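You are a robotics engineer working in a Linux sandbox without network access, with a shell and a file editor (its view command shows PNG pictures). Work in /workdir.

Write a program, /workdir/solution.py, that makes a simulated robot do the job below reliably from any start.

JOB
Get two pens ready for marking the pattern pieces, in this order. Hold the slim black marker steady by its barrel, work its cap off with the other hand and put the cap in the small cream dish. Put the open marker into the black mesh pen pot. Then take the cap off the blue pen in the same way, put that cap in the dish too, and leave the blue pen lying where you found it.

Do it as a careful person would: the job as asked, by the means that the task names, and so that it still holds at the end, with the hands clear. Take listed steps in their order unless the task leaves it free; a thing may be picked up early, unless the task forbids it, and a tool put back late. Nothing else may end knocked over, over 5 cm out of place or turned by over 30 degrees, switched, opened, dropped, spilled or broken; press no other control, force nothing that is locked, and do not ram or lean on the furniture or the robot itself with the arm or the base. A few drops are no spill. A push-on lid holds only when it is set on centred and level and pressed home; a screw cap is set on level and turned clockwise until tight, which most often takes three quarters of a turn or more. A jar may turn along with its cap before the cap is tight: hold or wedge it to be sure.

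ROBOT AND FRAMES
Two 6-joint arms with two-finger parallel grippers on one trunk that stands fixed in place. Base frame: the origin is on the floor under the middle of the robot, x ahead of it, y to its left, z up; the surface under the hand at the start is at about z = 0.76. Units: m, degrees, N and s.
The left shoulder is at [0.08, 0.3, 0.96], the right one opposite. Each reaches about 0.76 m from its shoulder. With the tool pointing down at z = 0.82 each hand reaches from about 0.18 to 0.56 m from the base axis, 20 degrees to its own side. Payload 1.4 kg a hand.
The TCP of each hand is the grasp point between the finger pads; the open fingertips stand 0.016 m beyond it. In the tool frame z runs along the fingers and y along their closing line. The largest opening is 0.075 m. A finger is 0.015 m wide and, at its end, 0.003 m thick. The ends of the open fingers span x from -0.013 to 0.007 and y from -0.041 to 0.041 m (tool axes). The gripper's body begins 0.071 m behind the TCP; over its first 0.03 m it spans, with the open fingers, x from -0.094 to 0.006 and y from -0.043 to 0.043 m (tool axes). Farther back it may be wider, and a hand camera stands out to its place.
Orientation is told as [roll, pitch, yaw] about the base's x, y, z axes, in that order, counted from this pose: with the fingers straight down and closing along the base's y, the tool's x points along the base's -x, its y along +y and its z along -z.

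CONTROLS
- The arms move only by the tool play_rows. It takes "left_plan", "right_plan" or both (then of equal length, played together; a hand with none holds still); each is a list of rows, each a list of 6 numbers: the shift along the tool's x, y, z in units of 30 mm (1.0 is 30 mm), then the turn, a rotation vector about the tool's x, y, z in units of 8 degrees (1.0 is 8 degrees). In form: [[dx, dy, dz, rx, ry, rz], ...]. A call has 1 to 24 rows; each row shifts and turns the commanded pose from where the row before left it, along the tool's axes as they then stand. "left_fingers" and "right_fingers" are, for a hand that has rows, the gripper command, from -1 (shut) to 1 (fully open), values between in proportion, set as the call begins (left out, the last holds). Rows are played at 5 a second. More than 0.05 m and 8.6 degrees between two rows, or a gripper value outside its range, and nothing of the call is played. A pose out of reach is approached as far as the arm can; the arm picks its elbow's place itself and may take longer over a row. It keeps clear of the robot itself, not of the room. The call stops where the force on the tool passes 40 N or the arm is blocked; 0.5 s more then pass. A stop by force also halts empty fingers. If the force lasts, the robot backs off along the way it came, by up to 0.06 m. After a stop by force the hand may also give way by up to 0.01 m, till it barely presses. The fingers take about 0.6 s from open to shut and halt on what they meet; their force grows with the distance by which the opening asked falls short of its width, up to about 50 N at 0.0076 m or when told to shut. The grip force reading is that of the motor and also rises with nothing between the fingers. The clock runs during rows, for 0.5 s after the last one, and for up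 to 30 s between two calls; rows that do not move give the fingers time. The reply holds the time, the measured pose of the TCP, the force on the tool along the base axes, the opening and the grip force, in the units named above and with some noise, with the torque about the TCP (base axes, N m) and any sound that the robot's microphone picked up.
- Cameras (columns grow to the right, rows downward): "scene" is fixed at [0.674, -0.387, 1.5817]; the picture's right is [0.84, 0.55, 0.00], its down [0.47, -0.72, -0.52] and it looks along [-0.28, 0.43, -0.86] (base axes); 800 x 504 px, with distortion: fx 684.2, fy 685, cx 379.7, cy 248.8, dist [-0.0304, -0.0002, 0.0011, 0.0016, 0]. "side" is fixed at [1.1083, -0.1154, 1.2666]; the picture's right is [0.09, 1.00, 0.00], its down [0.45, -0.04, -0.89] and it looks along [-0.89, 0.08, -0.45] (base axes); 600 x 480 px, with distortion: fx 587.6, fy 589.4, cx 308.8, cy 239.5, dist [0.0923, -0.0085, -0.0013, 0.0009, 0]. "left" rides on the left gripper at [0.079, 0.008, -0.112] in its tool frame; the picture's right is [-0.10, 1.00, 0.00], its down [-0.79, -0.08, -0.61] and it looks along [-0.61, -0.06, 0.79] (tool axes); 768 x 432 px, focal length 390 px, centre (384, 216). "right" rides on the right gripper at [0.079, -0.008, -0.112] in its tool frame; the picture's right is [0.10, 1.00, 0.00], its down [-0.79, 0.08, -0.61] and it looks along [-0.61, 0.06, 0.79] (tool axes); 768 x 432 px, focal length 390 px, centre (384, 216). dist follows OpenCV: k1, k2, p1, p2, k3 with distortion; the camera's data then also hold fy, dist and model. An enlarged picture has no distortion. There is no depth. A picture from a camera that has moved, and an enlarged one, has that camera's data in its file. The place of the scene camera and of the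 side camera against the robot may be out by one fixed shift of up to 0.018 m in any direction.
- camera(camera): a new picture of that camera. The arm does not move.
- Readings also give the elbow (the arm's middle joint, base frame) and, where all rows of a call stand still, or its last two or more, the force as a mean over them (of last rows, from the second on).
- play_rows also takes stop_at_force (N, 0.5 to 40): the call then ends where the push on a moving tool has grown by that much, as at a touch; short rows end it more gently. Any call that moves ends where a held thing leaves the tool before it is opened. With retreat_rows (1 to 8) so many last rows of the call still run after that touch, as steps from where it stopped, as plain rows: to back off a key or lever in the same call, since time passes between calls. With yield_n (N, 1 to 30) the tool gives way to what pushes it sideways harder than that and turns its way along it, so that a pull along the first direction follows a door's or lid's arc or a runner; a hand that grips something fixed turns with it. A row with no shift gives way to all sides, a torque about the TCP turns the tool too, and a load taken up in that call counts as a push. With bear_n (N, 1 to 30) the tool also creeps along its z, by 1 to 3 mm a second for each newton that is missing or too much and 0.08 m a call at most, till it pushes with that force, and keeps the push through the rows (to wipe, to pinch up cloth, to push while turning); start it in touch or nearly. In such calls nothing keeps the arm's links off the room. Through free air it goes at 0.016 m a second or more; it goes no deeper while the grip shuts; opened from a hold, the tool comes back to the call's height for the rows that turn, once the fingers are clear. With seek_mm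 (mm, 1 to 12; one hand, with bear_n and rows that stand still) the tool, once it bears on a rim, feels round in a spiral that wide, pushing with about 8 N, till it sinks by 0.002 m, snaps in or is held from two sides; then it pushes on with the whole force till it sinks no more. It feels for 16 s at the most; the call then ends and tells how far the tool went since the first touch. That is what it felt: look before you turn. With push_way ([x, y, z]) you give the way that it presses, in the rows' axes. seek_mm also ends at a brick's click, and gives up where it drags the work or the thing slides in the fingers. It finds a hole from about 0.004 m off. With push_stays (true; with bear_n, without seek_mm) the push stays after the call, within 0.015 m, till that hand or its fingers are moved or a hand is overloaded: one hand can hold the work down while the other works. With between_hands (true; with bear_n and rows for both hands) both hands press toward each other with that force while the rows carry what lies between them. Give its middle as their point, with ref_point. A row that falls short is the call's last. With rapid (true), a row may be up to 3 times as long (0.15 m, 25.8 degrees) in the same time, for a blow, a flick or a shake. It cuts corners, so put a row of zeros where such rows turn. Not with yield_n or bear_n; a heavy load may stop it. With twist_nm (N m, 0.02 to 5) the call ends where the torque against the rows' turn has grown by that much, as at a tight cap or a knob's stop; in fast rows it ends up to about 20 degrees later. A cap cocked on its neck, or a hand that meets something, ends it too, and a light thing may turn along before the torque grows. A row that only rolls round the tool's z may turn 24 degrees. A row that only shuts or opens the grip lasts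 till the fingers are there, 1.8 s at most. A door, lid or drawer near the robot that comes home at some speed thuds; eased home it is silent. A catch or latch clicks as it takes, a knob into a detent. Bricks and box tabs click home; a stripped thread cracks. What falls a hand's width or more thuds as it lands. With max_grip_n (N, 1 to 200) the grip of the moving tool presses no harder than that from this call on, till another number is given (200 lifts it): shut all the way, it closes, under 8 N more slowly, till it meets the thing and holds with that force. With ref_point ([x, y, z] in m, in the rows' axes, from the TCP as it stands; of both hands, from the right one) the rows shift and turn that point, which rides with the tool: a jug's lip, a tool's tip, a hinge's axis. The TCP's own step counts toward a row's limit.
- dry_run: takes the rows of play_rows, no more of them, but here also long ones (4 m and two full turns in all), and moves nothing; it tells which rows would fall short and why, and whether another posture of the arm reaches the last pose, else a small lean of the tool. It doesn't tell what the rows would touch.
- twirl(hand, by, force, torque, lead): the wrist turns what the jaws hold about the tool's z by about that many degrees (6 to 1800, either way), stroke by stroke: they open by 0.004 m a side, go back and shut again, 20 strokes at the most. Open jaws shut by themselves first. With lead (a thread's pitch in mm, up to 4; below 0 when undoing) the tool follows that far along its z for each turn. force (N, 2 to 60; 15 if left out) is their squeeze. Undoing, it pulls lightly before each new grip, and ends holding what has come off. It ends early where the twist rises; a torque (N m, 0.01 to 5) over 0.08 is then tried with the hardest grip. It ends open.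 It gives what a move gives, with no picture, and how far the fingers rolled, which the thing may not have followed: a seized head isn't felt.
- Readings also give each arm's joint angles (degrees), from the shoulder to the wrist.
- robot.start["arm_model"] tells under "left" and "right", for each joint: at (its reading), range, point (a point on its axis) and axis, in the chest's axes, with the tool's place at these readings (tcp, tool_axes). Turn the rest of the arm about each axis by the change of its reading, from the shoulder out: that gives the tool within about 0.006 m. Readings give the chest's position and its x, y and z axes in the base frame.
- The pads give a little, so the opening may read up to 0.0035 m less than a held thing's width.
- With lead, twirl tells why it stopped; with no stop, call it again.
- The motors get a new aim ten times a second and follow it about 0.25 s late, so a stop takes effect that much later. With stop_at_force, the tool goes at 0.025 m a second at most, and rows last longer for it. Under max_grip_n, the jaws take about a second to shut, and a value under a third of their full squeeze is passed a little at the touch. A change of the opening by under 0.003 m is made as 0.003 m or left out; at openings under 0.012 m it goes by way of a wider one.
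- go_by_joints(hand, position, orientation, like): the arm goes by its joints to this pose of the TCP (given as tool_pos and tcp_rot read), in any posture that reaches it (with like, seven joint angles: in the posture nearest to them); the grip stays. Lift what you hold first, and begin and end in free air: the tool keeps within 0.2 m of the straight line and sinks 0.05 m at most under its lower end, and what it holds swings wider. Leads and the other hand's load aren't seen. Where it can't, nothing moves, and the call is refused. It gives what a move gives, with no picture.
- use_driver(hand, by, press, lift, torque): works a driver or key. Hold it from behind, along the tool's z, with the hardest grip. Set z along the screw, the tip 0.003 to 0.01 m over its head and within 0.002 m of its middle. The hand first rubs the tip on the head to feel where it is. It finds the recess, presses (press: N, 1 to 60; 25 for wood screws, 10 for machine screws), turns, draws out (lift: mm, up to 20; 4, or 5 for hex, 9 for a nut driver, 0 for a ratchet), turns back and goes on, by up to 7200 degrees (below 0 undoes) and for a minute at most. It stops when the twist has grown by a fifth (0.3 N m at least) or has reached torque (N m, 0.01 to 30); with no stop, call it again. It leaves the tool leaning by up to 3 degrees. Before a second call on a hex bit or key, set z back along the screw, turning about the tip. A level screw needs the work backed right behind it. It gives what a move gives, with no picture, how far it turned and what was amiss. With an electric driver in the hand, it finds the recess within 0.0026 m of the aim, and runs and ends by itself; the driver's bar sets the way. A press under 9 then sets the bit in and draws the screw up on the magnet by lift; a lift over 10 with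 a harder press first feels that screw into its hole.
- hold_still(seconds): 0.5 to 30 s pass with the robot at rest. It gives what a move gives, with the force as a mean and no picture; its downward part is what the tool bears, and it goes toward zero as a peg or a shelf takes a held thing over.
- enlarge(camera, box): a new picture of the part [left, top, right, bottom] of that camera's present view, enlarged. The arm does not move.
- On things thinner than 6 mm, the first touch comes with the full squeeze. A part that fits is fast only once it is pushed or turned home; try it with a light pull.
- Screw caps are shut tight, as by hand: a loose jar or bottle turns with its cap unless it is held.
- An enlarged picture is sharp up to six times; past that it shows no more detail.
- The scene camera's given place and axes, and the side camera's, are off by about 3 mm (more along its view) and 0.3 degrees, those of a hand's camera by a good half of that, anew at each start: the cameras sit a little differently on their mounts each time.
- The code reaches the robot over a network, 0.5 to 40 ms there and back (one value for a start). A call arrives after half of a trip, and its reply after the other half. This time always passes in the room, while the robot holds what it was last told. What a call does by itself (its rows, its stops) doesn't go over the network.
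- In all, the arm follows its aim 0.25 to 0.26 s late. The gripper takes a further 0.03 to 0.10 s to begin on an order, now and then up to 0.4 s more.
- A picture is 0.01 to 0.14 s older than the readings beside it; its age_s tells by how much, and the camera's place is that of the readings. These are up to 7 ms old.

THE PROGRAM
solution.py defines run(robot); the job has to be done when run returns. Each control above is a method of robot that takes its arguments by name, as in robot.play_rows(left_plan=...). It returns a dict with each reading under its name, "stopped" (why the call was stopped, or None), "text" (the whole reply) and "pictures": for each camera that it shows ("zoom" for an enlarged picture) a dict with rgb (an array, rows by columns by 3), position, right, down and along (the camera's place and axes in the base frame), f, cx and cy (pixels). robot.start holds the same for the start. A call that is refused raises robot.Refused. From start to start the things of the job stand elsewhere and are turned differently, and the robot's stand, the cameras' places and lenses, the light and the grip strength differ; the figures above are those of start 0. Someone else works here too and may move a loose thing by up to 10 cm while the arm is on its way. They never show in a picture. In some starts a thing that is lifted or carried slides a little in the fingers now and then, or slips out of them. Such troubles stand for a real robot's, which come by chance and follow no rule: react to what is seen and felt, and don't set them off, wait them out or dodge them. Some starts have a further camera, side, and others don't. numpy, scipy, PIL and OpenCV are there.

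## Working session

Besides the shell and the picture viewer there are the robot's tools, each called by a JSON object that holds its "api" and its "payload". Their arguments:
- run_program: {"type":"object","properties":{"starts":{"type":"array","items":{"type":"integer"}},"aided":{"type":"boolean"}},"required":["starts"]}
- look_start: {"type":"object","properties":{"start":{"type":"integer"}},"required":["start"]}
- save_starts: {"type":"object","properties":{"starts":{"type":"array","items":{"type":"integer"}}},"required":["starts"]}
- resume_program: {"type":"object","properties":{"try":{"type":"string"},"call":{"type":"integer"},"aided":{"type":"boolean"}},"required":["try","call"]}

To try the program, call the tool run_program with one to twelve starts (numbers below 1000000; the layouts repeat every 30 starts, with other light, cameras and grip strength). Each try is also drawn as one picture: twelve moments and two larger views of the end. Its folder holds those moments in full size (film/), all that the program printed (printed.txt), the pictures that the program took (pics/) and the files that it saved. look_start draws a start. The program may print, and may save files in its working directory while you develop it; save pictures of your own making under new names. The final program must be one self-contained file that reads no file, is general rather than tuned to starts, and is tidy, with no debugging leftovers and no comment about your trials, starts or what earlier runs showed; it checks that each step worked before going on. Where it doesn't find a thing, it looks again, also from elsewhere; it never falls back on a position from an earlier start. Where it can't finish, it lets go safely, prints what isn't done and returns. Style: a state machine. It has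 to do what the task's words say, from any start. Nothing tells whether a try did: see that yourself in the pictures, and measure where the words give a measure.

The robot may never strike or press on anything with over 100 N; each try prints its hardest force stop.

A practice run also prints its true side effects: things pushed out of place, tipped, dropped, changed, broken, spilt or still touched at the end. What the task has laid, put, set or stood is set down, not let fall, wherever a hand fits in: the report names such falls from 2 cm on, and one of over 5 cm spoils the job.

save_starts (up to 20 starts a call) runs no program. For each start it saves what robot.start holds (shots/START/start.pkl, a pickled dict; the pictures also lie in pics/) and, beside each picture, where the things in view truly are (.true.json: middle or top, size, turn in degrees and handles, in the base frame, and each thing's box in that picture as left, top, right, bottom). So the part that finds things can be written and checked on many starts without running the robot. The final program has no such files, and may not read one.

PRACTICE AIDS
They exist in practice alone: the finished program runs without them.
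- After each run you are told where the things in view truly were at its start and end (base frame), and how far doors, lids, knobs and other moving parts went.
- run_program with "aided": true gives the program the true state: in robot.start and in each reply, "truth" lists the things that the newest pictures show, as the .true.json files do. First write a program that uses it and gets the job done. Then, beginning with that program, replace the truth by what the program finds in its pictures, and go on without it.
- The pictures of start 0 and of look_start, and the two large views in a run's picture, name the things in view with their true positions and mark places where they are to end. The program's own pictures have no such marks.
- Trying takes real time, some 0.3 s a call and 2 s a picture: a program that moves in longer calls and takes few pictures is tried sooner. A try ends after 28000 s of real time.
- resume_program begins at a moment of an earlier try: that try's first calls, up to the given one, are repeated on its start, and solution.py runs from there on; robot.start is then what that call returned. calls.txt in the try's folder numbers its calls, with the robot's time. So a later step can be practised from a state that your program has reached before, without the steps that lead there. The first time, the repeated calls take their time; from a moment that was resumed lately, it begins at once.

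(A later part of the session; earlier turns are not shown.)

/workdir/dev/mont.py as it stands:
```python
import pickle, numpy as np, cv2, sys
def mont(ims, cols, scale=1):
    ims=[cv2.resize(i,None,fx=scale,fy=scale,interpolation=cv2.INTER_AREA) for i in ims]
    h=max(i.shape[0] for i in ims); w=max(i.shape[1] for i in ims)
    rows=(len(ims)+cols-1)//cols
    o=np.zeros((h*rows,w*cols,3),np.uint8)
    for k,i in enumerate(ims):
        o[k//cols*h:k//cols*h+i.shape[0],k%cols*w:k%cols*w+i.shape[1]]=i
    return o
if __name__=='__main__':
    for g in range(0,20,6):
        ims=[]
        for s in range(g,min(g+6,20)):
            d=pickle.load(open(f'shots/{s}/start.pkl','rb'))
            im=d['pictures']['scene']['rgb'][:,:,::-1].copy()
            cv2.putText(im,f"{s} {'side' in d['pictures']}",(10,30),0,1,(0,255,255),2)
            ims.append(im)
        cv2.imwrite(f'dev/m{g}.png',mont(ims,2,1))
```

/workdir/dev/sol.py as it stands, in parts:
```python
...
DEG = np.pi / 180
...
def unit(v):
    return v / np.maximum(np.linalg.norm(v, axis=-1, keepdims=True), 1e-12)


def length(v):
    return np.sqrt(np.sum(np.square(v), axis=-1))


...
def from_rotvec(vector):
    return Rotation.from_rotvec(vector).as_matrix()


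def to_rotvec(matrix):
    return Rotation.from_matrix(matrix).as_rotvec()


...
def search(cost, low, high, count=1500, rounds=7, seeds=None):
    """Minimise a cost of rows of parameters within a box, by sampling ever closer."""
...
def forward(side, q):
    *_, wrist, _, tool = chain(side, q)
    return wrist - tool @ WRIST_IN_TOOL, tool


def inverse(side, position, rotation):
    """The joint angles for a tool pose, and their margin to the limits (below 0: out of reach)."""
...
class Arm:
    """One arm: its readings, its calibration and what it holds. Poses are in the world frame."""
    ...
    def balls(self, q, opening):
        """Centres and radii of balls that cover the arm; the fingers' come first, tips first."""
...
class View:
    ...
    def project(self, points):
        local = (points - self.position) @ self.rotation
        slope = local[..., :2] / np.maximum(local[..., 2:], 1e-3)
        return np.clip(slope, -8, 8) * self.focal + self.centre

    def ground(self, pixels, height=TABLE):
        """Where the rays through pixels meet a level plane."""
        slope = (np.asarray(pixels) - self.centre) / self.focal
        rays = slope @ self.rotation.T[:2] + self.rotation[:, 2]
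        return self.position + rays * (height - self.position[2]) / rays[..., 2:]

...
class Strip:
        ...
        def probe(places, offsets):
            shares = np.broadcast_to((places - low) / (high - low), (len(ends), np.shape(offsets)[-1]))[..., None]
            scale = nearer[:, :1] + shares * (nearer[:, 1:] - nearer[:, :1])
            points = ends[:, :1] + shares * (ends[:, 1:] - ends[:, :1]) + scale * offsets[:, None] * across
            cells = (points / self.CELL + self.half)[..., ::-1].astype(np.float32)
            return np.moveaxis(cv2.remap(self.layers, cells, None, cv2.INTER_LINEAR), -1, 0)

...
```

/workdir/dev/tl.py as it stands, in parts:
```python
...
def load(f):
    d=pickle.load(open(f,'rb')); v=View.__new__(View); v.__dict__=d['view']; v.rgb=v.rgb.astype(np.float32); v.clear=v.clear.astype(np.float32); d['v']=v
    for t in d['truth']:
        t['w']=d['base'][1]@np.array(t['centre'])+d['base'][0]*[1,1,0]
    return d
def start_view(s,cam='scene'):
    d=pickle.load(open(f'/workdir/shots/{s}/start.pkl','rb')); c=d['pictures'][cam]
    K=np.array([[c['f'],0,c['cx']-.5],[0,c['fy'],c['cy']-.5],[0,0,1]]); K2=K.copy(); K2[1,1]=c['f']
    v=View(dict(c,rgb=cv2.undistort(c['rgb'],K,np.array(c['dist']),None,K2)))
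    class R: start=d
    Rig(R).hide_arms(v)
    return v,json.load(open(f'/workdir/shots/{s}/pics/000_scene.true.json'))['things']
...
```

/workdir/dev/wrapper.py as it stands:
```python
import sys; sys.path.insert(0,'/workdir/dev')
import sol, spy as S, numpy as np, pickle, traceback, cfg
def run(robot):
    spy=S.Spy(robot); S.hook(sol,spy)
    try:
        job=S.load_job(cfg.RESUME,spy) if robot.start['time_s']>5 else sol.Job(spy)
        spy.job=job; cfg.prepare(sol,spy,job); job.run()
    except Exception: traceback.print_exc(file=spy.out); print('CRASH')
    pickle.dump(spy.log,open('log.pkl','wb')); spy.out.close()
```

```bash
cd /workdir/dev; cat > t11.py <<'E'
from tl import *
log=pickle.load(open('/workdir/runs/010_start4/log.pkl','rb'))
def pose(r,h): return np.array(r[h+'_tool_pos']),Rotation.from_euler('xyz',r[h+'_tcp_rot'],degrees=True).as_matrix()@np.diag([-1.,1,-1])
cmd={}
for n,name,k,r in log:
    if 'left_tool_pos' not in r: continue
    if not cmd: cmd={h:pose(r,h) for h in('left','right')}
    for h in('left','right'):
        if name=='play_rows' and h+'_plan' in k:
            p,R=cmd[h]
            for row in k[h+'_plan']:
                p=p+R@np.array(row[:3])*.03; R=R@from_rotvec(np.array(row[3:])*8*DEG)
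            cmd[h]=p,R
        if name=='go_by_joints' and k['hand']==h: cmd[h]=np.array(k['position']),Rotation.from_euler('xyz',k['orientation'],degrees=True).as_matrix()@np.diag([-1.,1,-1])
    if 159<=n<=232 and name not in('camera','enlarge'):
        print(n,name[:5],[a[0] for a in k if a.endswith('plan')],k.get('hand',''),*[(h[0],(1000*pose(r,h)[0]).round(),(1000*(cmd[h][0]-pose(r,h)[0])).round()) for h in cmd],r.get('stopped') and 'STOP')
    if n in(165,166,167): print(r['text'][:420])
E
python t11.py | sed 's/array//g'
```

```text
159 play_ ['l']  ('l', ([ 346., -179.,  870.]), ([ 1., -3., -4.])) ('r', ([282., -80., 825.]), ([-1.,  1.,  5.])) None
160 play_ ['l']  ('l', ([ 347., -180.,  871.]), ([-0., -2., -5.])) ('r', ([282., -80., 825.]), ([-1.,  1.,  5.])) None
161 play_ ['l']  ('l', ([ 347., -181.,  871.]), ([-0., -2., -5.])) ('r', ([282., -80., 825.]), ([-1.,  1.,  5.])) None
162 play_ ['r', 'l']  ('l', ([ 350., -180.,  872.]), ([  9., -13.,  13.])) ('r', ([282., -80., 826.]), ([-3.,  9., -4.])) None
163 play_ ['r', 'l']  ('l', ([ 352., -183.,  874.]), ([ 18., -22.,  26.])) ('r', ([284., -83., 826.]), ([-7., 21., -9.])) None
164 play_ ['r', 'l']  ('l', ([ 351., -186.,  877.]), ([ 23., -24.,  29.])) ('r', ([284., -86., 827.]), ([ -8.,  28., -11.])) None
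165 play_ ['r', 'l']  ('l', ([ 350., -186.,  877.]), ([ 28., -28.,  35.])) ('r', ([284., -88., 828.]), ([-10.,  34., -13.])) STOP
time_s: 264.5
left_tool_pos: [0.3501, -0.1865, 0.8774]
left_tcp_rot: [-19.7, -30.9, -50.9]
left_wrist_force: [-1.1, 0.3, -0.2]
left_ft_torque: [-0.02, 0.0, -0.03]
left_gripper_width: 0.0118
left_grasp_force: 49.7
left_joint angles: [53.7, 52.1, 0.0, 57.3, 38.8, 71.8, 2.6]
left_elbow: [0.1951, 0.116, 1.1221]
right_tool_pos: [0.2842, -0.088, 0.8276]
right_tcp_rot: [-37.6, 33.1, 112.9]
right_wrist_force: [0.9, 0.4, 0.4]
166 go_by [] right ('l', ([ 350., -187.,  878.]), ([ 28., -28.,  35.])) ('r', ([284., -88., 828.]), ([0., 0., 0.])) None
time_s: 265.2
left_tool_pos: [0.35, -0.1866, 0.8775]
left_tcp_rot: [-19.7, -30.9, -50.9]
left_wrist_force: [0.2, 0.9, -0.1]
left_ft_torque: [0.0, 0.07, -0.04]
left_gripper_width: 0.0118
left_grasp_force: 49.7
left_joint angles: [53.8, 52.1, 0.0, 57.3, 38.8, 71.8, 2.6]
left_elbow: [0.1951, 0.116, 1.1221]
right_tool_pos: [0.2842, -0.0881, 0.8276]
right_tcp_rot: [-37.6, 33.1, 112.9]
right_wrist_force: [0.8, 1.1, -0.5]
r
167 go_by [] left ('l', ([ 350., -187.,  878.]), ([ 1.,  0., -0.])) ('r', ([284., -88., 828.]), ([0., 0., 0.])) None
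time_s: 265.9
left_tool_pos: [0.3495, -0.1869, 0.8776]
left_tcp_rot: [-19.8, -30.9, -50.9]
left_wrist_force: [-0.3, 0.4, -0.6]
left_ft_torque: [0.01, -0.02, -0.02]
left_gripper_width: 0.0118
left_grasp_force: 49.8
left_joint angles: [53.8, 52.1, 0.0, 57.3, 38.8, 71.8, 2.6]
left_elbow: [0.1951, 0.116, 1.1221]
right_tool_pos: [0.2842, -0.0881, 0.8276]
right_tcp_rot: [-37.6, 33.1, 112.9]
right_wrist_force: [0.4, 0.4, -0
168 hold_ []  ('l', ([ 350., -187.,  878.]), ([ 0.,  0., -0.])) ('r', ([284., -88., 828.]), ([0., 0., 0.])) None
171 play_ ['r', 'l']  ('l', ([ 350., -187.,  879.]), ([  9., -12.,  13.])) ('r', ([284., -88., 828.]), ([-2.,  8., -4.])) None
172 play_ ['r', 'l']  ('l', ([ 352., -190.,  881.]), ([ 18., -21.,  27.])) ('r', ([285., -91., 828.]), ([-6., 21., -9.])) None
173 play_ ['r', 'l']  ('l', ([ 353., -192.,  885.]), ([ 21., -24.,  29.])) ('r', ([286., -94., 830.]), ([ -8.,  28., -12.])) None
174 play_ ['r', 'l']  ('l', ([ 353., -193.,  885.]), ([ 25., -28.,  36.])) ('r', ([286., -95., 830.]), ([-10.,  32., -14.])) None
175 play_ ['r', 'l']  ('l', ([ 354., -194.,  886.]), ([ 28., -31.,  42.])) ('r', ([286., -96., 830.]), ([-11.,  37., -15.])) None
176 play_ ['r', 'l']  ('l', ([ 354., -195.,  887.]), ([ 31., -34.,  48.])) ('r', ([287., -97., 830.]), ([-13.,  42., -17.])) None
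177 play_ ['r', 'l']  ('l', ([ 385., -233.,  936.]), ([ 4., -1.,  7.])) ('r', ([283., -88., 825.]), ([-11.,  37., -13.])) None
180 play_ ['r']  ('l', ([ 385., -232.,  936.]), ([ 3., -1.,  7.])) ('r', ([283., -88., 825.]), ([-36., -17.,  -8.])) None
181 play_ ['r']  ('l', ([ 386., -232.,  936.]), ([ 3., -1.,  7.])) ('r', ([283., -88., 825.]), ([-39., -15.,  -7.])) None
182 play_ ['r']  ('l', ([ 386., -232.,  936.]), ([ 3., -1.,  7.])) ('r', ([283., -88., 825.]), ([-39., -15.,  -7.])) None
183 play_ ['r']  ('l', ([ 386., -232.,  936.]), ([ 3., -1.,  7.])) ('r', ([282., -88., 825.]), ([-39., -15.,  -6.])) None
184 play_ ['r']  ('l', ([ 386., -232.,  936.]), ([ 3., -1.,  7.])) ('r', ([282., -88., 825.]), ([-39., -15.,  -6.])) None
185 play_ ['l']  ('l', ([382.,  14., 829.]), ([-1.,  4., -3.])) ('r', ([282., -87., 825.]), ([-39., -15.,  -7.])) None
186 hold_ []  ('l', ([382.,  14., 829.]), ([-1.,  4., -3.])) ('r', ([282., -87., 825.]), ([-39., -15.,  -7.])) None
190 play_ ['l']  ('l', ([372.,  32., 828.]), ([ 0., -3.,  4.])) ('r', ([282., -87., 825.]), ([-39., -16.,  -7.])) None
191 play_ ['l']  ('l', ([378.,   2., 825.]), ([-0., -2.,  4.])) ('r', ([282., -87., 825.]), ([-39., -16.,  -7.])) None
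192 play_ ['l']  ('l', ([378.,   3., 792.]), ([-2.,  0., -7.])) ('r', ([282., -87., 825.]), ([-39., -16.,  -7.])) None
193 play_ ['l']  ('l', ([379.,  -0., 794.]), ([-4.,  3., -9.])) ('r', ([282., -87., 825.]), ([-39., -16.,  -7.])) None
194 play_ ['l']  ('l', ([378.,   1., 842.]), ([ 3., -2.,  8.])) ('r', ([282., -86., 825.]), ([-39., -16.,  -7.])) None
195 hold_ []  ('l', ([379.,   2., 842.]), ([ 2., -2.,  7.])) ('r', ([282., -86., 825.]), ([-39., -16.,  -7.])) None
199 play_ ['l']  ('l', ([418., 295., 882.]), ([2., 2., 6.])) ('r', ([282., -86., 825.]), ([-39., -17.,  -7.])) None
200 play_ ['l']  ('l', ([366., -89., 979.]), ([-2., -2., -0.])) ('r', ([282., -86., 825.]), ([-39., -17.,  -7.])) None
201 hold_ []  ('l', ([366., -89., 979.]), ([-1., -1., -0.])) ('r', ([282., -86., 825.]), ([-39., -17.,  -7.])) None
205 play_ ['l']  ('l', ([420., 298., 881.]), ([-1., -0.,  4.])) ('r', ([282., -85., 826.]), ([-39., -17.,  -7.])) None
206 play_ ['r']  ('l', ([421., 298., 882.]), ([-2., -1.,  4.])) ('r', ([437., -98., 824.]), ([-36., -14., -13.])) None
207 play_ ['r']  ('l', ([421., 298., 882.]), ([-2., -1.,  4.])) ('r', ([438., -97., 825.]), ([-35., -15.,  -4.])) None
208 play_ ['r']  ('l', ([421., 298., 882.]), ([-2., -1.,  4.])) ('r', ([440., -97., 826.]), ([-36., -16.,  -5.])) None
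209 play_ ['r']  ('l', ([421., 298., 882.]), ([-2., -1.,  4.])) ('r', ([440., -97., 826.]), ([-36., -16.,  -5.])) None
210 play_ ['r']  ('l', ([421., 298., 882.]), ([-2., -1.,  4.])) ('r', ([440., -97., 826.]), ([-36., -16.,  -5.])) None
211 play_ ['l']  ('l', ([520.,  21., 961.]), ([ 1., -2., -1.])) ('r', ([440., -98., 826.]), ([-36., -15.,  -5.])) None
212 hold_ []  ('l', ([519.,  21., 961.]), ([ 1., -2., -2.])) ('r', ([440., -98., 826.]), ([-36., -15.,  -5.])) None
216 play_ ['r']  ('l', ([519.,  21., 961.]), ([ 1., -2., -2.])) ('r', ([439., -98., 821.]), ([-35., -16.,  -4.])) None
217 play_ ['r']  ('l', ([519.,  21., 961.]), ([ 1., -2., -2.])) ('r', ([ 441., -100.,  826.]), ([-35., -15.,  -5.])) None
218 play_ ['r']  ('l', ([519.,  21., 961.]), ([ 1., -2., -2.])) ('r', ([ 441., -100.,  826.]), ([-35., -15.,  -5.])) None
219 play_ ['r']  ('l', ([519.,  21., 961.]), ([ 1., -2., -2.])) ('r', ([ 441., -100.,  826.]), ([-35., -15.,  -5.])) None
220 play_ ['r']  ('l', ([520.,  20., 961.]), ([ 1., -2., -2.])) ('r', ([ 441., -100.,  826.]), ([-36., -14.,  -5.])) None
221 play_ ['r']  ('l', ([520.,  20., 961.]), ([ 1., -2., -2.])) ('r', ([ 438., -102.,  787.]), ([-35.,  -9.,  -5.])) None
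222 play_ ['r']  ('l', ([520.,  20., 961.]), ([ 1., -2., -2.])) ('r', ([ 440., -100.,  790.]), ([-37.,  -8.,  -3.])) None
223 play_ ['r']  ('l', ([520.,  20., 961.]), ([ 1., -2., -2.])) ('r', ([ 439., -100.,  790.]), ([-37.,  -8.,  -3.])) None
224 play_ ['r']  ('l', ([520.,  20., 961.]), ([ 1., -2., -2.])) ('r', ([ 439., -100.,  790.]), ([-37.,  -7.,  -3.])) None
225 play_ ['r']  ('l', ([520.,  20., 961.]), ([ 1., -2., -2.])) ('r', ([439., -99., 790.]), ([-37.,  -7.,  -3.])) None
226 play_ ['r']  ('l', ([519.,  20., 962.]), ([ 1., -1., -2.])) ('r', ([438., -98., 790.]), ([-37.,  -7.,  -3.])) None
227 play_ ['r']  ('l', ([520.,  20., 962.]), ([ 1., -1., -2.])) ('r', ([476., -84., 843.]), ([-35., -15.,   2.])) None
228 play_ ['r']  ('l', ([520.,  20., 962.]), ([ 1., -1., -2.])) ('r', ([477., -83., 847.]), ([-37., -15.,  -0.])) None
229 play_ ['r']  ('l', ([520.,  20., 962.]), ([ 1., -1., -2.])) ('r', ([478., -84., 847.]), ([-37., -16.,  -0.])) None
230 play_ ['r']  ('l', ([520.,  20., 962.]), ([ 1., -1., -2.])) ('r', ([478., -84., 847.]), ([-37., -16.,  -0.])) None
231 play_ ['r']  ('l', ([520.,  20., 962.]), ([ 1., -1., -2.])) ('r', ([478., -84., 847.]), ([-36., -17.,  -0.])) None
232 hold_ []  ('l', ([520.,  20., 962.]), ([ 1., -1., -2.])) ('r', ([478., -84., 847.]), ([-36., -17.,  -0.])) None
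```

```bash
cd /workdir/dev; cat > t11.py <<'E'
from tl import *
log=pickle.load(open('/workdir/runs/010_start4/log.pkl','rb'))
for n,name,k,r in log:
    if n in(165,176,177,180,181,206): print(n,{a:(len(b) if isinstance(b,list) else b) for a,b in k.items()},[a for a in r if not a.startswith(('left','right'))],'\n',r['right_joint angles'],'\n'.join(l for l in r['text'].split('\n') if not l.startswith(('left_','right_','chest'))))
import collections
C=collections.Counter()
for f in glob.glob('/workdir/runs/*/log.pkl'):
    for n,name,k,r in pickle.load(open(f,'rb')):
        for l in r.get('text','').split('\n'):
            if not l.startswith(('left_','right_','chest','time_s')) and name not in('camera','enlarge'): C[l[:150]]+=1
print(C.most_common(20))
E
python t11.py; sed -n 175,183p ../runs/010_start4/calls.txt
```

```text
165 {'right_plan': 1, 'left_plan': 1} ['stopped', 'text', 'time_s', 'chest position', 'chest axes', 'stops so far', 'stopped in row 1 (left hand)', 'truth'] 
 [72.0, 26.4, 0.0, 133.3, 14.1, 138.1, -55.2] time_s: 264.5
right hand out of reach, approached as far as the arm can: row 1 (row 1: the arm would meet the robot's body; short by 0.004 m and 1.0 degrees)
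left joints allow a turn about the tool's z of: [120.0, -110.0]
right joints allow a turn about the tool's z of: [80.0, 0.0]
stops so far: 1
stopped in row 1 (left hand): the arm was blocked; the commanded pose is now the measured one
176 {'right_plan': 1, 'left_plan': 1} ['stopped', 'text', 'time_s', 'chest position', 'chest axes', 'stops so far', 'truth'] 
 [71.3, 26.4, 0.0, 133.7, 15.3, 139.3, -55.5] time_s: 272.4
right hand out of reach, approached as far as the arm can: row 1 (row 1: the arm would meet the robot's body; short by 0.004 m and 1.0 degrees)
left joints allow a turn about the tool's z of: [120.0, -110.0]
right joints allow a turn about the tool's z of: [70.0, 0.0]
stops so far: 1
177 {'right_plan': 1, 'left_plan': 1} ['stopped', 'text', 'time_s', 'chest position', 'chest axes', 'heard', 'stops so far', 'truth'] 
 [72.1, 26.4, 0.0, 133.7, 13.8, 137.4, -55.5] time_s: 273.3
right hand out of reach, approached as far as the arm can: row 1 (row 1: the arm would meet the robot's body; short by 0.005 m and 1.0 degrees)
left joints allow a turn about the tool's z of: [120.0, -110.0]
right joints allow a turn about the tool's z of: [70.0, 0.0]
heard: pop
stops so far: 1
180 {'right_plan': 3} ['stopped', 'text', 'time_s', 'chest position', 'chest axes', 'stops so far', 'truth'] 
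 [72.1, 26.4, 0.0, 133.6, 13.8, 137.4, -55.5] time_s: 275.1
right hand out of reach, approached as far as the arm can: row 1 (row 1: the arm would meet the robot's body; short by 0.019 m and 2.0 degrees)
right joints allow a turn about the tool's z of: [70.0, 0.0]
stops so far: 1
181 {'right_plan': 1} ['stopped', 'text', 'time_s', 'chest position', 'chest axes', 'stops so far', 'truth'] 
 [72.1, 26.4, 0.0, 133.6, 13.8, 137.4, -55.5] time_s: 275.8
right hand out of reach, approached as far as the arm can: row 1 (row 1: the arm would meet the robot's body; short by 0.004 m and 2.0 degrees)
right joints allow a turn about the tool's z of: [70.0, 0.0]
stops so far: 1
206 {'right_plan': 8} ['stopped', 'text', 'time_s', 'chest position', 'chest axes', 'stops so far', 'truth'] 
 [41.3, 36.7, 0.0, 98.9, 38.2, 109.9, -91.8] time_s: 321.5
right joints allow a turn about the tool's z of: [220.0, -20.0]
stops so far: 1
175 271.7 s play_rows
176 272.4 s play_rows
177 273.3 s play_rows
178 273.3 s enlarge
179 273.4 s enlarge
180 275.1 s play_rows
181 275.8 s play_rows
182 276.5 s play_rows
183 277.2 s play_rowsTraceback (most recent call last):
  File "/workdir/dev/t11.py", line 8, in <module>
    for n,name,k,r in pickle.load(open(f,'rb')):
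        ^^^^^^^^^^
ValueError: too many values to unpack (expected 4)
```

View /workdir/start0/pics/000_side.png

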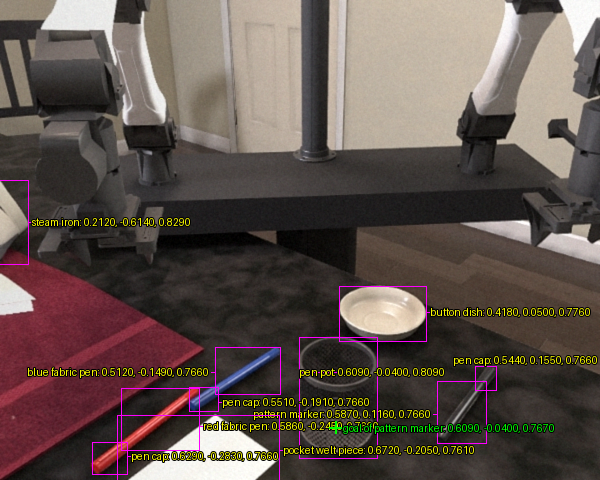

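```bash
cd /workdir/dev; cat > t11.py <<'E'
from tl import *
import collections,re
C=collections.Counter()
for f in glob.glob('/workdir/runs/*/log.pkl'):
    for e in pickle.load(open(f,'rb')):
        if len(e)!=4: continue
        n,name,k,r=e
        if not isinstance(r,dict): continue
        for l in r.get('text','').split('\n'):
            if not l.startswith(('left_','right_','chest','time_s')) and 'joints allow' not in l and name not in('camera','enlarge'): C[f.split('/')[-2]+' '+re.sub(r'[\d.]+','#',l[:150])]+=1
for c in C.most_common(30): print(c)
E
python t11.py; python - <<'E'
import pickle
d=pickle.load(open('/workdir/shots/0/start.pkl','rb')); print([k for k in d]); print(d['text'][-600:])
E
```

```text
('010_start4 stops so far: #', 61)
("010_start4 right hand out of reach, approached as far as the arm can: row # (row #: the arm would meet the robot's body; short by # m and # degrees)", 13)
('010_start5 heard: pop', 2)
('010_start6 heard: pop', 2)
('010_start4 heard: pop', 2)
('010_start10 heard: pop', 2)
('009_start0 heard: pop', 2)
('010_start2 heard: pop', 2)
('006_start3 heard: pop', 2)
('010_start1 heard: pop', 2)
('010_start4 stopped in row # (left hand): the arm was blocked; the commanded pose is now the measured one', 1)
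['stopped', 'text', 'time_s', 'left_tool_pos', 'left_tcp_rot', 'left_wrist_force', 'left_ft_torque', 'left_gripper_width', 'left_grasp_force', 'left_joint angles', 'left_elbow', 'right_tool_pos', 'right_tcp_rot', 'right_wrist_force', 'right_ft_torque', 'right_gripper_width', 'right_grasp_force', 'right_joint angles', 'right_elbow', 'chest position', 'chest axes', 'pictures', 'arm_model']
-0.2, -0.4, 0.1]
left_ft_torque: [0.0, -0.02, 0.0]
left_gripper_width: 0.0749
left_grasp_force: 0.0
left_joint angles: [0.0, 26.7, 0.0, 93.1, 60.0, 90.4, -0.2]
left_elbow: [0.199, 0.2998, 1.196]
right_tool_pos: [0.3986, -0.3019, 0.8848]
right_tcp_rot: [-0.4, -0.5, 0.2]
right_wrist_force: [-0.5, -1.0, 1.0]
right_ft_torque: [0.01, -0.02, 0.03]
right_gripper_width: 0.0749
right_grasp_force: 0.0
right_joint angles: [-0.1, 26.7, 0.0, 93.3, 59.5, 90.4, -0.3]
right_elbow: [0.198, -0.2999, 1.196]
chest position: [-0.0001, -0.0002, 0.9601]
chest axes: [[1.0, 0.0, 0.0], [0.0, 1.0, 0.0], [0.0, 0.0, 1.0]]
```

```bash
cd /workdir/dev; cat > t11.py <<'E'
from tl import *
v,T=start_view(0,'side')
print(v.project(np.array([[.06,-.3,.893],[.06,.3,.893],[0,0,.893]])))
for z in (.885,.893,.90):
  print(z,(1000*v.ground(np.array([[250,196],[550,186],[140,199],[215,151],[518,144],[315,158]]),z)).round().tolist())
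print(v.project(np.array([[x,-.05,z] for x in(.16,.18) for z in (.893,.85,.84,.83)])))
log=pickle.load(open('/workdir/runs/010_start4/log.pkl','rb'))
for n,name,k,r in log:
    if n in(161,165,177,180):
        a=Arm('right',r); c,rad=a.balls(a.read_q,a.opening); i=np.argsort(c[:,0]-rad)[:8]; print(n,[(j,(1000*c[j]).round().tolist(),rad[j]) for j in i if c[j,2]<1])
E
python t11.py
```

```text
[[158.7 167.1]
 [474.9 157.6]
 [316.9 152.1]]
0.885 [[194.0, -132.0, 885.0], [195.0, 388.0, 885.0], [191.0, -314.0, 885.0], [-49.0, -203.0, 885.0], [-39.0, 429.0, 885.0], [12.0, -5.0, 885.0]]
0.893 [[213.0, -132.0, 893.0], [214.0, 378.0, 893.0], [210.0, -309.0, 893.0], [-24.0, -201.0, 893.0], [-15.0, 417.0, 893.0], [35.0, -7.0, 893.0]]
0.9 [[230.0, -132.0, 900.0], [231.0, 368.0, 900.0], [227.0, -306.0, 900.0], [-3.0, -200.0, 900.0], [6.0, 407.0, 900.0], [55.0, -9.0, 900.0]]
[[297.6 182.5]
 [297.8 205.3]
 [297.8 210.5]
 [297.9 215.6]
 [298.4 186.8]
 [298.6 209.9]
 [298.6 215.2]
 [298.7 220.4]]
161 [(np.int64(34), [143.0, -33.0, 988.0], np.float64(0.045)), (np.int64(31), [146.0, -24.0, 915.0], np.float64(0.038))]
165 [(np.int64(34), [146.0, -35.0, 988.0], np.float64(0.045)), (np.int64(31), [148.0, -27.0, 914.0], np.float64(0.038))]
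177 [(np.int64(34), [145.0, -36.0, 987.0], np.float64(0.045)), (np.int64(31), [147.0, -28.0, 913.0], np.float64(0.038))]
180 [(np.int64(34), [145.0, -36.0, 987.0], np.float64(0.045)), (np.int64(31), [148.0, -28.0, 913.0], np.float64(0.038))]
```

```bash
cd /workdir; cat > solution.py <<'E'
import sys; sys.path.insert(0,'/workdir/dev')
from sol import *
import pickle
def run(robot):
    rng=np.random.default_rng(0); out=[]
    a=Arm('left',robot.start)
    lo,hi=np.array([-.05,-.42,.82]),np.array([.19,.42,.885])
    while len(out)<260:
        q=rng.uniform([-2.0,-.3,.6,-1.4,-1.2,-1.9],[.5,1.2,2.9,1.4,1.2,1.9])
        c,r=a.balls(q,.075)
        d=(length(c-np.clip(c,lo,hi))-r).min(); m=(length(c[:,:2])-r-.025).min()
        p,R=forward(1,q)
        if (c[:,2]-r).min()<.74 or p[0]<.2 or p[2]>1.1 or R[2,2]>0.1: continue
        if not (d<-.02 if len(out)%5 else m<.0): continue
        way=unit(np.array([rng.uniform(0,1),0,rng.uniform(0,1)])**2)
        q1,mg=inverse(1,p+.12*way,R)
        if mg<.03: continue
        c,r=a.balls(q1,.075)
        if (length(c-np.clip(c,lo,hi))-r).min()<.015: continue
        poses=[a.read_pose]+[forward(1,a.read_q+s*(q1-a.read_q)) for s in np.linspace(0,1,7)[1:]]+[(p+s*way,R) for s in np.linspace(.12,0,17)[1:]]
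        rows=[np.r_[(g-h)@A/.03,to_rotvec(A.T@G)/(8*DEG)].tolist() for (h,A),(g,G) in zip(poses,poses[1:])]
        try: t=robot.dry_run(left_plan=rows)['text']
        except robot.Refused as e: t='REFUSED '+str(e)
        out.append((poses[1:],t))
    pickle.dump(out,open('probe.pkl','wb'))
E
```

```text
(no output)
```

{"api": "run_program", "payload": {"starts": [0], "aided": true}}

```text
start 0: the program ran to its end; ended at 27 s after 260 calls; force stops 0; side effects: none; picture: runs/011_start0/film.png
truly, at the start (base frame, m): pattern marker middle [0.587, 0.116, 0.766], turned -135.0 degrees; button dish middle [0.418, 0.05, 0.776], turned -64.0 degrees; pen pot middle [0.609, -0.04, 0.809], turned -73.0 degrees; blue fabric pen middle [0.512, -0.149, 0.766], turned -135.0 degrees; pen cap middle [0.551, -0.191, 0.766], turned -135.0 degrees; red fabric pen middle [0.586, -0.245, 0.766], turned -128.0 degrees; pen cap middle [0.544, 0.155, 0.766], turned -135.0 degrees; pen cap middle [0.629, -0.283, 0.766], turned -128.0 degrees; pocket welt piece middle [0.672, -0.205, 0.761], its own corners [[0.644, -0.106, 0.76], [0.573, -0.177, 0.76], [0.7, -0.304, 0.761], [0.771, -0.233, 0.76]], 100% lying open; steam iron middle [0.212, -0.614, 0.829], turned 164.0 degrees; interfacing offcut middle [0.544, -0.634, 0.766], its own corners [[0.537, -0.597, 0.766], [0.483, -0.653, 0.767], [0.559, -0.661, 0.766], [0.619, -0.645, 0.766]], 100% lying open
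truly, at the end (base frame, m): pattern marker middle [0.587, 0.116, 0.766], turned -135.0 degrees; button dish middle [0.418, 0.05, 0.776], turned -64.0 degrees; pen pot middle [0.609, -0.04, 0.809], turned -73.0 degrees; blue fabric pen middle [0.512, -0.149, 0.766], turned -135.0 degrees; pen cap middle [0.551, -0.191, 0.766], turned -135.0 degrees; red fabric pen middle [0.586, -0.245, 0.766], turned -128.0 degrees; pen cap middle [0.544, 0.155, 0.766], turned -135.0 degrees; pen cap middle [0.629, -0.283, 0.766], turned -128.0 degrees; pocket welt piece middle [0.672, -0.205, 0.761], its own corners [[0.644, -0.106, 0.76], [0.573, -0.177, 0.76], [0.7, -0.304, 0.761], [0.771, -0.233, 0.76]], 100% lying open; steam iron middle [0.212, -0.614, 0.829], turned 164.0 degrees; interfacing offcut middle [0.544, -0.634, 0.766], its own corners [[0.537, -0.597, 0.766], [0.483, -0.653, 0.767], [0.559, -0.661, 0.766], [0.619, -0.645, 0.766]], 100% lying open
```

```bash
cd /workdir; cp dev/wrapper.py solution.py; cd dev; cat > t12.py <<'E'
from tl import *
import re,collections
out=pickle.load(open('/workdir/runs/011_start0/probe.pkl','rb'))
for p,t in out[:4]: print(t[:500],'\n')
C=collections.Counter(re.sub(r'[\d.]+','#',t)[:200] for p,t in out)
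for c in C.most_common(8): print(c)
E
python t12.py
```

```text
every row is in reach 

every row is in reach 

every row is in reach 

every row is in reach 

('every row is in reach', 97)
("left hand would fall short: row #, #, # (row #: the arm would meet the robot's body; short by # m and # degrees; no clear posture reaches the last pose from here; it does with the tool turned by [-#, ", 17)
('left hand would fall short: row #, #, #, #, #, #, #, #, #, #, #, #, #, #, #, #, # (row #: the arm would meet the other arm; short by # m and # degrees; no clear posture reaches the last pose from here', 14)
("left hand would fall short: row #, #, #, # (row #: the arm would meet the robot's body; short by # m and # degrees; no clear posture reaches the last pose from here; it does with the tool turned by [-", 12)
("left hand would fall short: row #, #, #, #, # (row #: the arm would meet the robot's body; short by # m and # degrees; no clear posture reaches the last pose from here; it does with the tool turned by", 12)
("left hand would fall short: row #, #, #, #, #, # (row #: the arm would meet the robot's body; short by # m and # degrees; no clear posture reaches the last pose from here; it does with the tool turned", 11)
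("left hand would fall short: row # (row #: the arm would meet the robot's body; short by # m and # degrees; no clear posture reaches the last pose from here; it does with the tool turned by [-#, #, -#]", 9)
("left hand would fall short: row #, # (row #: the arm would meet the robot's body; short by # m and # degrees; no clear posture reaches the last pose from here; it does with the tool turned by [-#, #, ", 8)
```

```bash
cd /workdir/dev; cat > t12.py <<'E'
from tl import *
import re,collections
out=pickle.load(open('/workdir/runs/011_start0/probe.pkl','rb'))
a=Arm('left',pickle.load(open('/workdir/shots/0/start.pkl','rb')))
hit=[];free=[]
for poses,t in out:
    Q=np.array([inverse(1,*p)[0] for p in poses])
    if 'every row' in t: free+=list(Q[6:]); continue
    m=re.search(r"fall short: row (\d+).*?\(row (\d+): (.*?);",t)
    if not m: print(t[:200]); continue
    k=int(m[1])-1
    free+=list(Q[6:k])
    if 'body' in m[3] and k>6: hit.append(Q[k])
hit=np.array(hit); free=np.array(free); print(len(hit),len(free))
H,r=a.balls(hit,.075); F,_=a.balls(free,.075)
def gap(c,x):
    lo,hi=np.array([-.05,-.42,x[2]]),np.array([x[0],.42,x[1]])
    return np.minimum(length(c-np.clip(c,lo,hi))-r, length(c[...,:2]-[x[4],0])-r-x[3])
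def cost(X): return np.array([np.maximum(0,gap(H,x).min(-1)).sum()+np.maximum(0,-gap(F,x).min(-1)).sum() for x in X])
x,c=search(cost,[.1,.85,.78,0,-.03],[.22,.92,.85,.06,.03],300,8); print(1000*x,c)
g=gap(H,x); print('hit',np.sort(1000*g.min(-1)).round()); print([(int(i),round(1000*d)) for i,d in zip(g.argmin(-1),g.min(-1)) if d>.006])
g=gap(F,x); print('free',np.sort(1000*g.min(-1))[:40].round())
E
python t12.py
```

```text
141 3205
[154.9 853.5 794.4  15.6 -27.2] 0.441260330848931
hit [-15. -15. -15. -14. -14. -14. -13. -13. -13. -13. -12. -11. -11. -11. -11. -10. -10.  -9.  -9.  -9.  -8.  -8.  -8.  -8.  -8.  -8.  -7.  -6.  -6.  -6.  -6.  -6.  -6.  -5.  -5.  -5.  -5.  -5.  -5.
  -5.  -5.  -4.  -4.  -4.  -4.  -4.  -4.  -4.  -4.  -4.  -4.  -4.  -4.  -3.  -3.  -3.  -3.  -3.  -3.  -3.  -3.  -2.  -2.  -2.  -2.  -2.  -2.  -1.  -1.  -1.  -1.  -1.  -1.  -1.  -1.  -1.  -1.  -1.
  -1.  -1.  -1.  -1.  -1.  -1.  -1.  -1.  -1.  -1.  -0.  -0.  -0.  -0.   0.   0.   0.   0.   0.   0.   0.   1.   1.   1.   1.   1.   1.   1.   1.   1.   1.   1.   2.   2.   2.   2.   2.   2.   2.
   2.   2.   3.   3.   3.   3.   3.   3.   4.   4.   5.   5.   5.   5.   5.   6.   6.   6.   6.   7.   9.   9.  41.  85.]
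[(34, 6), (30, 85), (16, 41), (22, 6), (32, 9), (34, 9), (1, 6), (34, 7)]
free [-9. -9. -8. -8. -8. -8. -7. -7. -7. -7. -7. -6. -6. -6. -6. -5. -5. -5. -4. -4. -4. -4. -4. -3. -3. -3. -2. -2. -2. -2. -2. -2. -2. -2. -2. -2. -1. -1. -1. -1.]
```

```bash
cd /workdir/dev; cat >> t12.py <<'E'
g=gap(H,x)
for i in np.flatnonzero(g.min(-1)>.02): print('odd',np.degrees(hit[i]).round(),(1000*H[i,[30,31,32,33,34]]).round().tolist())
log=pickle.load(open('/workdir/runs/010_start4/log.pkl','rb'))
for n,name,k,r_ in log:
    if n in(161,165,177,180):
        b=Arm('right',r_); c,_=b.balls(b.read_q,b.opening); g=gap(c,x); print(n,np.degrees(b.read_q).round(),[(int(j),round(1000*g[j]),(1000*c[j]).round().tolist()) for j in np.argsort(g)[:3]])
g=gap(H,x)
for j in np.unique(g.argmin(-1)): print(j,np.sort(1000*g.min(-1)[g.argmin(-1)==j]).round())
E
python t12.py | tail -n +8
```

```text
free [-9. -9. -8. -8. -8. -8. -7. -7. -7. -7. -7. -6. -6. -6. -6. -5. -5. -5. -4. -4. -4. -4. -4. -3. -3. -3. -2. -2. -2. -2. -2. -2. -2. -2. -2. -2. -1. -1. -1. -1.]
odd [-18.  -6. 136.  66.  67. -46.] [[140.0, 277.0, 964.0], [247.0, 240.0, 1039.0], [298.0, 223.0, 1024.0], [308.0, 220.0, 1098.0], [266.0, 233.0, 1110.0]]
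odd [-69. -13. 161.  74.  65.  35.] [[143.0, 281.0, 1094.0], [94.0, 213.0, 987.0], [109.0, 175.0, 950.0], [124.0, 136.0, 1011.0], [112.0, 167.0, 1042.0]]
161 [ 73.  26. 133.  13. -47. -55.] [(26, 4, [181.0, -2.0, 850.0]), (23, 6, [182.0, -25.0, 826.0]), (24, 7, [187.0, -31.0, 877.0])]
165 [ 72.  26. 133.  14. -48. -55.] [(26, 7, [184.0, -8.0, 849.0]), (23, 8, [185.0, -32.0, 825.0]), (24, 9, [190.0, -36.0, 877.0])]
177 [ 72.  26. 134.  14. -47. -55.] [(26, 5, [182.0, -9.0, 847.0]), (23, 6, [183.0, -33.0, 824.0]), (24, 7, [188.0, -37.0, 875.0])]
180 [ 72.  26. 134.  14. -47. -55.] [(26, 5, [182.0, -9.0, 847.0]), (23, 6, [183.0, -33.0, 824.0]), (24, 7, [188.0, -37.0, 875.0])]
1 [6.]
6 [1.]
8 [5.]
9 [2.]
10 [1. 2.]
12 [-3. -2. -1.  1.  2.  3.]
13 [-1.  1.  5.]
14 [-3. -2. -1. -1.]
16 [-6. -4. -4. -4. -4. -4. -4. -3. -3. -2. -1. -1. -1. -1. -1. -1. -1. -1. -1. -0. -0. -0. -0.  0.  0.  0.  1.  2.  2.  2.  2.  2.  2.  3.  3.  3.  3.  4.  4.  5.  5.  6. 41.]
17 [-3. -1.  0.  0.  1.  1.]
22 [-6. -3. -1.  6.]
23 [-1. -1.  1.  3.]
26 [-5.  0.  1.  1.]
30 [-15. -15. -15. -14. -14. -14. -13. -13. -13. -13. -12. -11. -11. -11. -11. -10. -10.  -9.  -9.  -8.  -8.  -8.  -8.  -8.  -7.  -6.  -6.  -6.  -6.  -5.  -5.  -5.  -5.  -5.  -4.  -4.  -4.  -4.  -4.
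  -4.  -3.  -3.  -2.  -2.  -2.  -1.  -1.   5.  85.]
31 [-9. -5. -5. -1. -1.  0.]
32 [-8.  1.  9.]
34 [6. 7. 9.]
```

```bash
cd /workdir/dev; cat > t11.py <<'E'
from tl import *
def pose(r,h): return np.array(r[h+'_tool_pos']),Rotation.from_euler('xyz',r[h+'_tcp_rot'],degrees=True).as_matrix()@np.diag([-1.,1,-1])
for f in sorted(glob.glob('/workdir/runs/01[0]*/log.pkl')):
  log=pickle.load(open(f,'rb')); cmd={}; print(f); prev=None; L=[]
  for n,name,k,r in log:
    if 'left_tool_pos' not in r: continue
    if not cmd: cmd={h:pose(r,h) for h in('left','right')}
    for h in('left','right'):
        if name=='play_rows' and h+'_plan' in k:
            p,R=cmd[h]
            for row in k[h+'_plan']:
                p=p+R@np.array(row[:3])*.03; R=R@from_rotvec(np.array(row[3:])*8*DEG)
            cmd[h]=p,R
        if name=='go_by_joints' and k['hand']==h: cmd[h]=np.array(k['position']),Rotation.from_euler('xyz',k['orientation'],degrees=True).as_matrix()@np.diag([-1.,1,-1])
    G={h:np.degrees(inverse(s,*cmd[h])[0]-inverse(s,*pose(r,h))[0]) for h,s in(('left',1),('right',-1))}
    line=' '.join([str(n)]+['%s %.0f %s mv %.1f'%(h[0],1000*length(cmd[h][0]-pose(r,h)[0]),G[h],0 if prev is None else 1000*length(pose(r,h)[0]-pose(prev,h)[0])) for h in cmd]+['dt %.1f'%(0 if prev is None else r['time_s']-prev['time_s'])])
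    both='left_plan' in k and 'right_plan' in k
    if r.get('heard'): print(last)
    if both and 'start4' in f and n>160: print('   ',line,r.get('stopped') and 'STOP')
    if not both and not('start4' in f and n>160) and name=='hold_still': L+=list(G.values())
    last=line; prev=r
  print(' max free lag',np.abs(L).max(0))
E
python t11.py
```

```text
/workdir/runs/010_start1/log.pkl
82 l 50 [1.8 0.7 1.2 7.1 5.4 0.1] mv 0.9 r 39 [-2.7 -0.1  0.1 -0.3 -5.2 -0.1] mv 0.3 dt 0.7
167 l 40 [-0.1  0.2  1.1  9.4 -0.9 -0. ] mv 0.6 r 41 [-1.6 -0.2 -1.3 -4.6 -5.9  0. ] mv 0.1 dt 0.7
 max free lag [0.3 1.3 1.3 1.1 0.7 0.6]
/workdir/runs/010_start10/log.pkl
83 l 47 [ 1.5  0.4  1.3  7.3  4.3 -0. ] mv 1.4 r 22 [-1.7  0.  -0.3 -1.  -3.8  0. ] mv 0.5 dt 0.9
171 l 58 [ 2.9 -1.2 -0.4 -3.2  6.   0. ] mv 0.7 r 35 [-0.5  1.   1.4  5.9 -3.6 -0.1] mv 0.3 dt 0.7
 max free lag [0.4 2.  1.3 1.5 0.7 0.8]
/workdir/runs/010_start2/log.pkl
86 l 33 [-0.1  0.6  0.7  7.4 -0.9 -0.1] mv 1.8 r 29 [-1.6 -0.3 -1.2 -4.3 -2.6 -0.2] mv 0.9 dt 0.7
184 l 45 [ 1.9 -1.5 -1.3 -5.3  2.6  0.4] mv 0.9 r 27 [ 0.4  0.9  1.7  3.1 -4.5  0.4] mv 0.6 dt 0.7
 max free lag [0.4 1.3 2.1 1.5 0.7 0.6]
/workdir/runs/010_start4/log.pkl
83 l 47 [0.4 0.6 1.6 9.4 1.8 0.1] mv 0.3 r 28 [-1.5 -0.4 -0.9 -3.4 -4.3  0.3] mv 0.3 dt 0.8
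    162 l 20 [-0.1 -0.5 -0.5 -3.4  0.2 -0.2] mv 3.5 r 10 [ 0.4  0.1 -0.3 -1.4  1.9 -0.1] mv 0.5 dt 0.7 None
    163 l 39 [ 0.1 -1.  -1.  -6.1  0.4 -0.1] mv 4.1 r 24 [ 1.3  0.1 -0.6 -3.3  4.1 -0.1] mv 3.1 dt 0.7 None
    164 l 44 [ 0.2 -0.9 -1.2 -7.1  0.6  0. ] mv 4.1 r 31 [ 1.5  0.  -0.8 -4.5  5.4 -0.2] mv 2.6 dt 0.7 None
    165 l 53 [ 0.2 -1.1 -1.6 -8.3  1.2  0.1] mv 1.4 r 38 [ 1.9  0.1 -1.1 -5.3  6.3 -0.1] mv 2.5 dt 1.2 STOP
    171 l 20 [ 0.  -0.4 -0.8 -3.1  0.1 -0. ] mv 1.2 r 10 [ 0.4  0.  -0.3 -1.3  1.9  0.2] mv 0.6 dt 1.0 None
    172 l 38 [ 0.1 -0.8 -1.3 -5.8  0.1  0. ] mv 4.2 r 23 [ 1.2  0.  -0.9 -2.9  4.1  0.4] mv 3.7 dt 0.7 None
    173 l 43 [ 0.1 -1.1 -0.8 -7.4  0.5 -0.1] mv 4.9 r 31 [ 1.5  0.1 -1.1 -4.   5.5  0.5] mv 3.6 dt 1.1 None
    174 l 51 [ 0.2 -1.2 -1.1 -8.5  0.5 -0.1] mv 0.8 r 36 [ 1.8 -0.  -1.1 -4.8  6.4  0.4] mv 0.6 dt 0.7 None
    175 l 59 [ 0.2 -1.3 -1.6 -9.5  0.7 -0.2] mv 0.9 r 41 [ 2.2  0.1 -1.3 -5.4  7.2  0.4] mv 1.1 dt 0.7 None
    176 l 67 [  0.3  -1.6  -1.6 -10.6   0.6  -0.1] mv 2.0 r 47 [ 2.5  0.1 -1.5 -6.   8.   0.4] mv 1.5 dt 0.7 None
176 l 67 [  0.3  -1.6  -1.6 -10.6   0.6  -0.1] mv 2.0 r 47 [ 2.5  0.1 -1.5 -6.   8.   0.4] mv 1.5 dt 0.7
    177 l 8 [ 0.2 -0.3 -0.6 -0.1  0.3 -0.1] mv 68.6 r 41 [ 2.   0.1 -1.5 -5.2  6.9  0.4] mv 10.6 dt 0.9 None
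 max free lag [0.4 1.1 1.4 1.2 0.7 0.7]
/workdir/runs/010_start5/log.pkl
83 l 46 [ 1.3  0.9  0.8  7.9  3.6 -0.2] mv 0.3 r 24 [-1.4 -0.3 -0.4 -2.2 -3.9  0.2] mv 0.5 dt 0.7
166 l 16 [ 0.1 -0.2  0.8  3.9 -2.5 -0.1] mv 0.7 r 31 [-1.2  0.1 -0.7 -3.8 -4.9  0.2] mv 0.4 dt 0.7
 max free lag [0.4 1.5 1.9 1.7 0.9 0.7]
/workdir/runs/010_start6/log.pkl
94 l 44 [ 2.3  0.4  0.7  2.9  5.9 -0. ] mv 0.6 r 35 [-2.3 -0.1  0.3  0.5 -3.9  0.2] mv 0.6 dt 0.7
178 l 47 [ 2.7 -0.3  0.  -0.6  5.7 -0.1] mv 0.9 r 46 [-1.9  0.8  0.3  5.9 -5.2  0.2] mv 0.3 dt 0.8
 max free lag [0.4 1.6 2.1 1.6 0.7 0.7]
```

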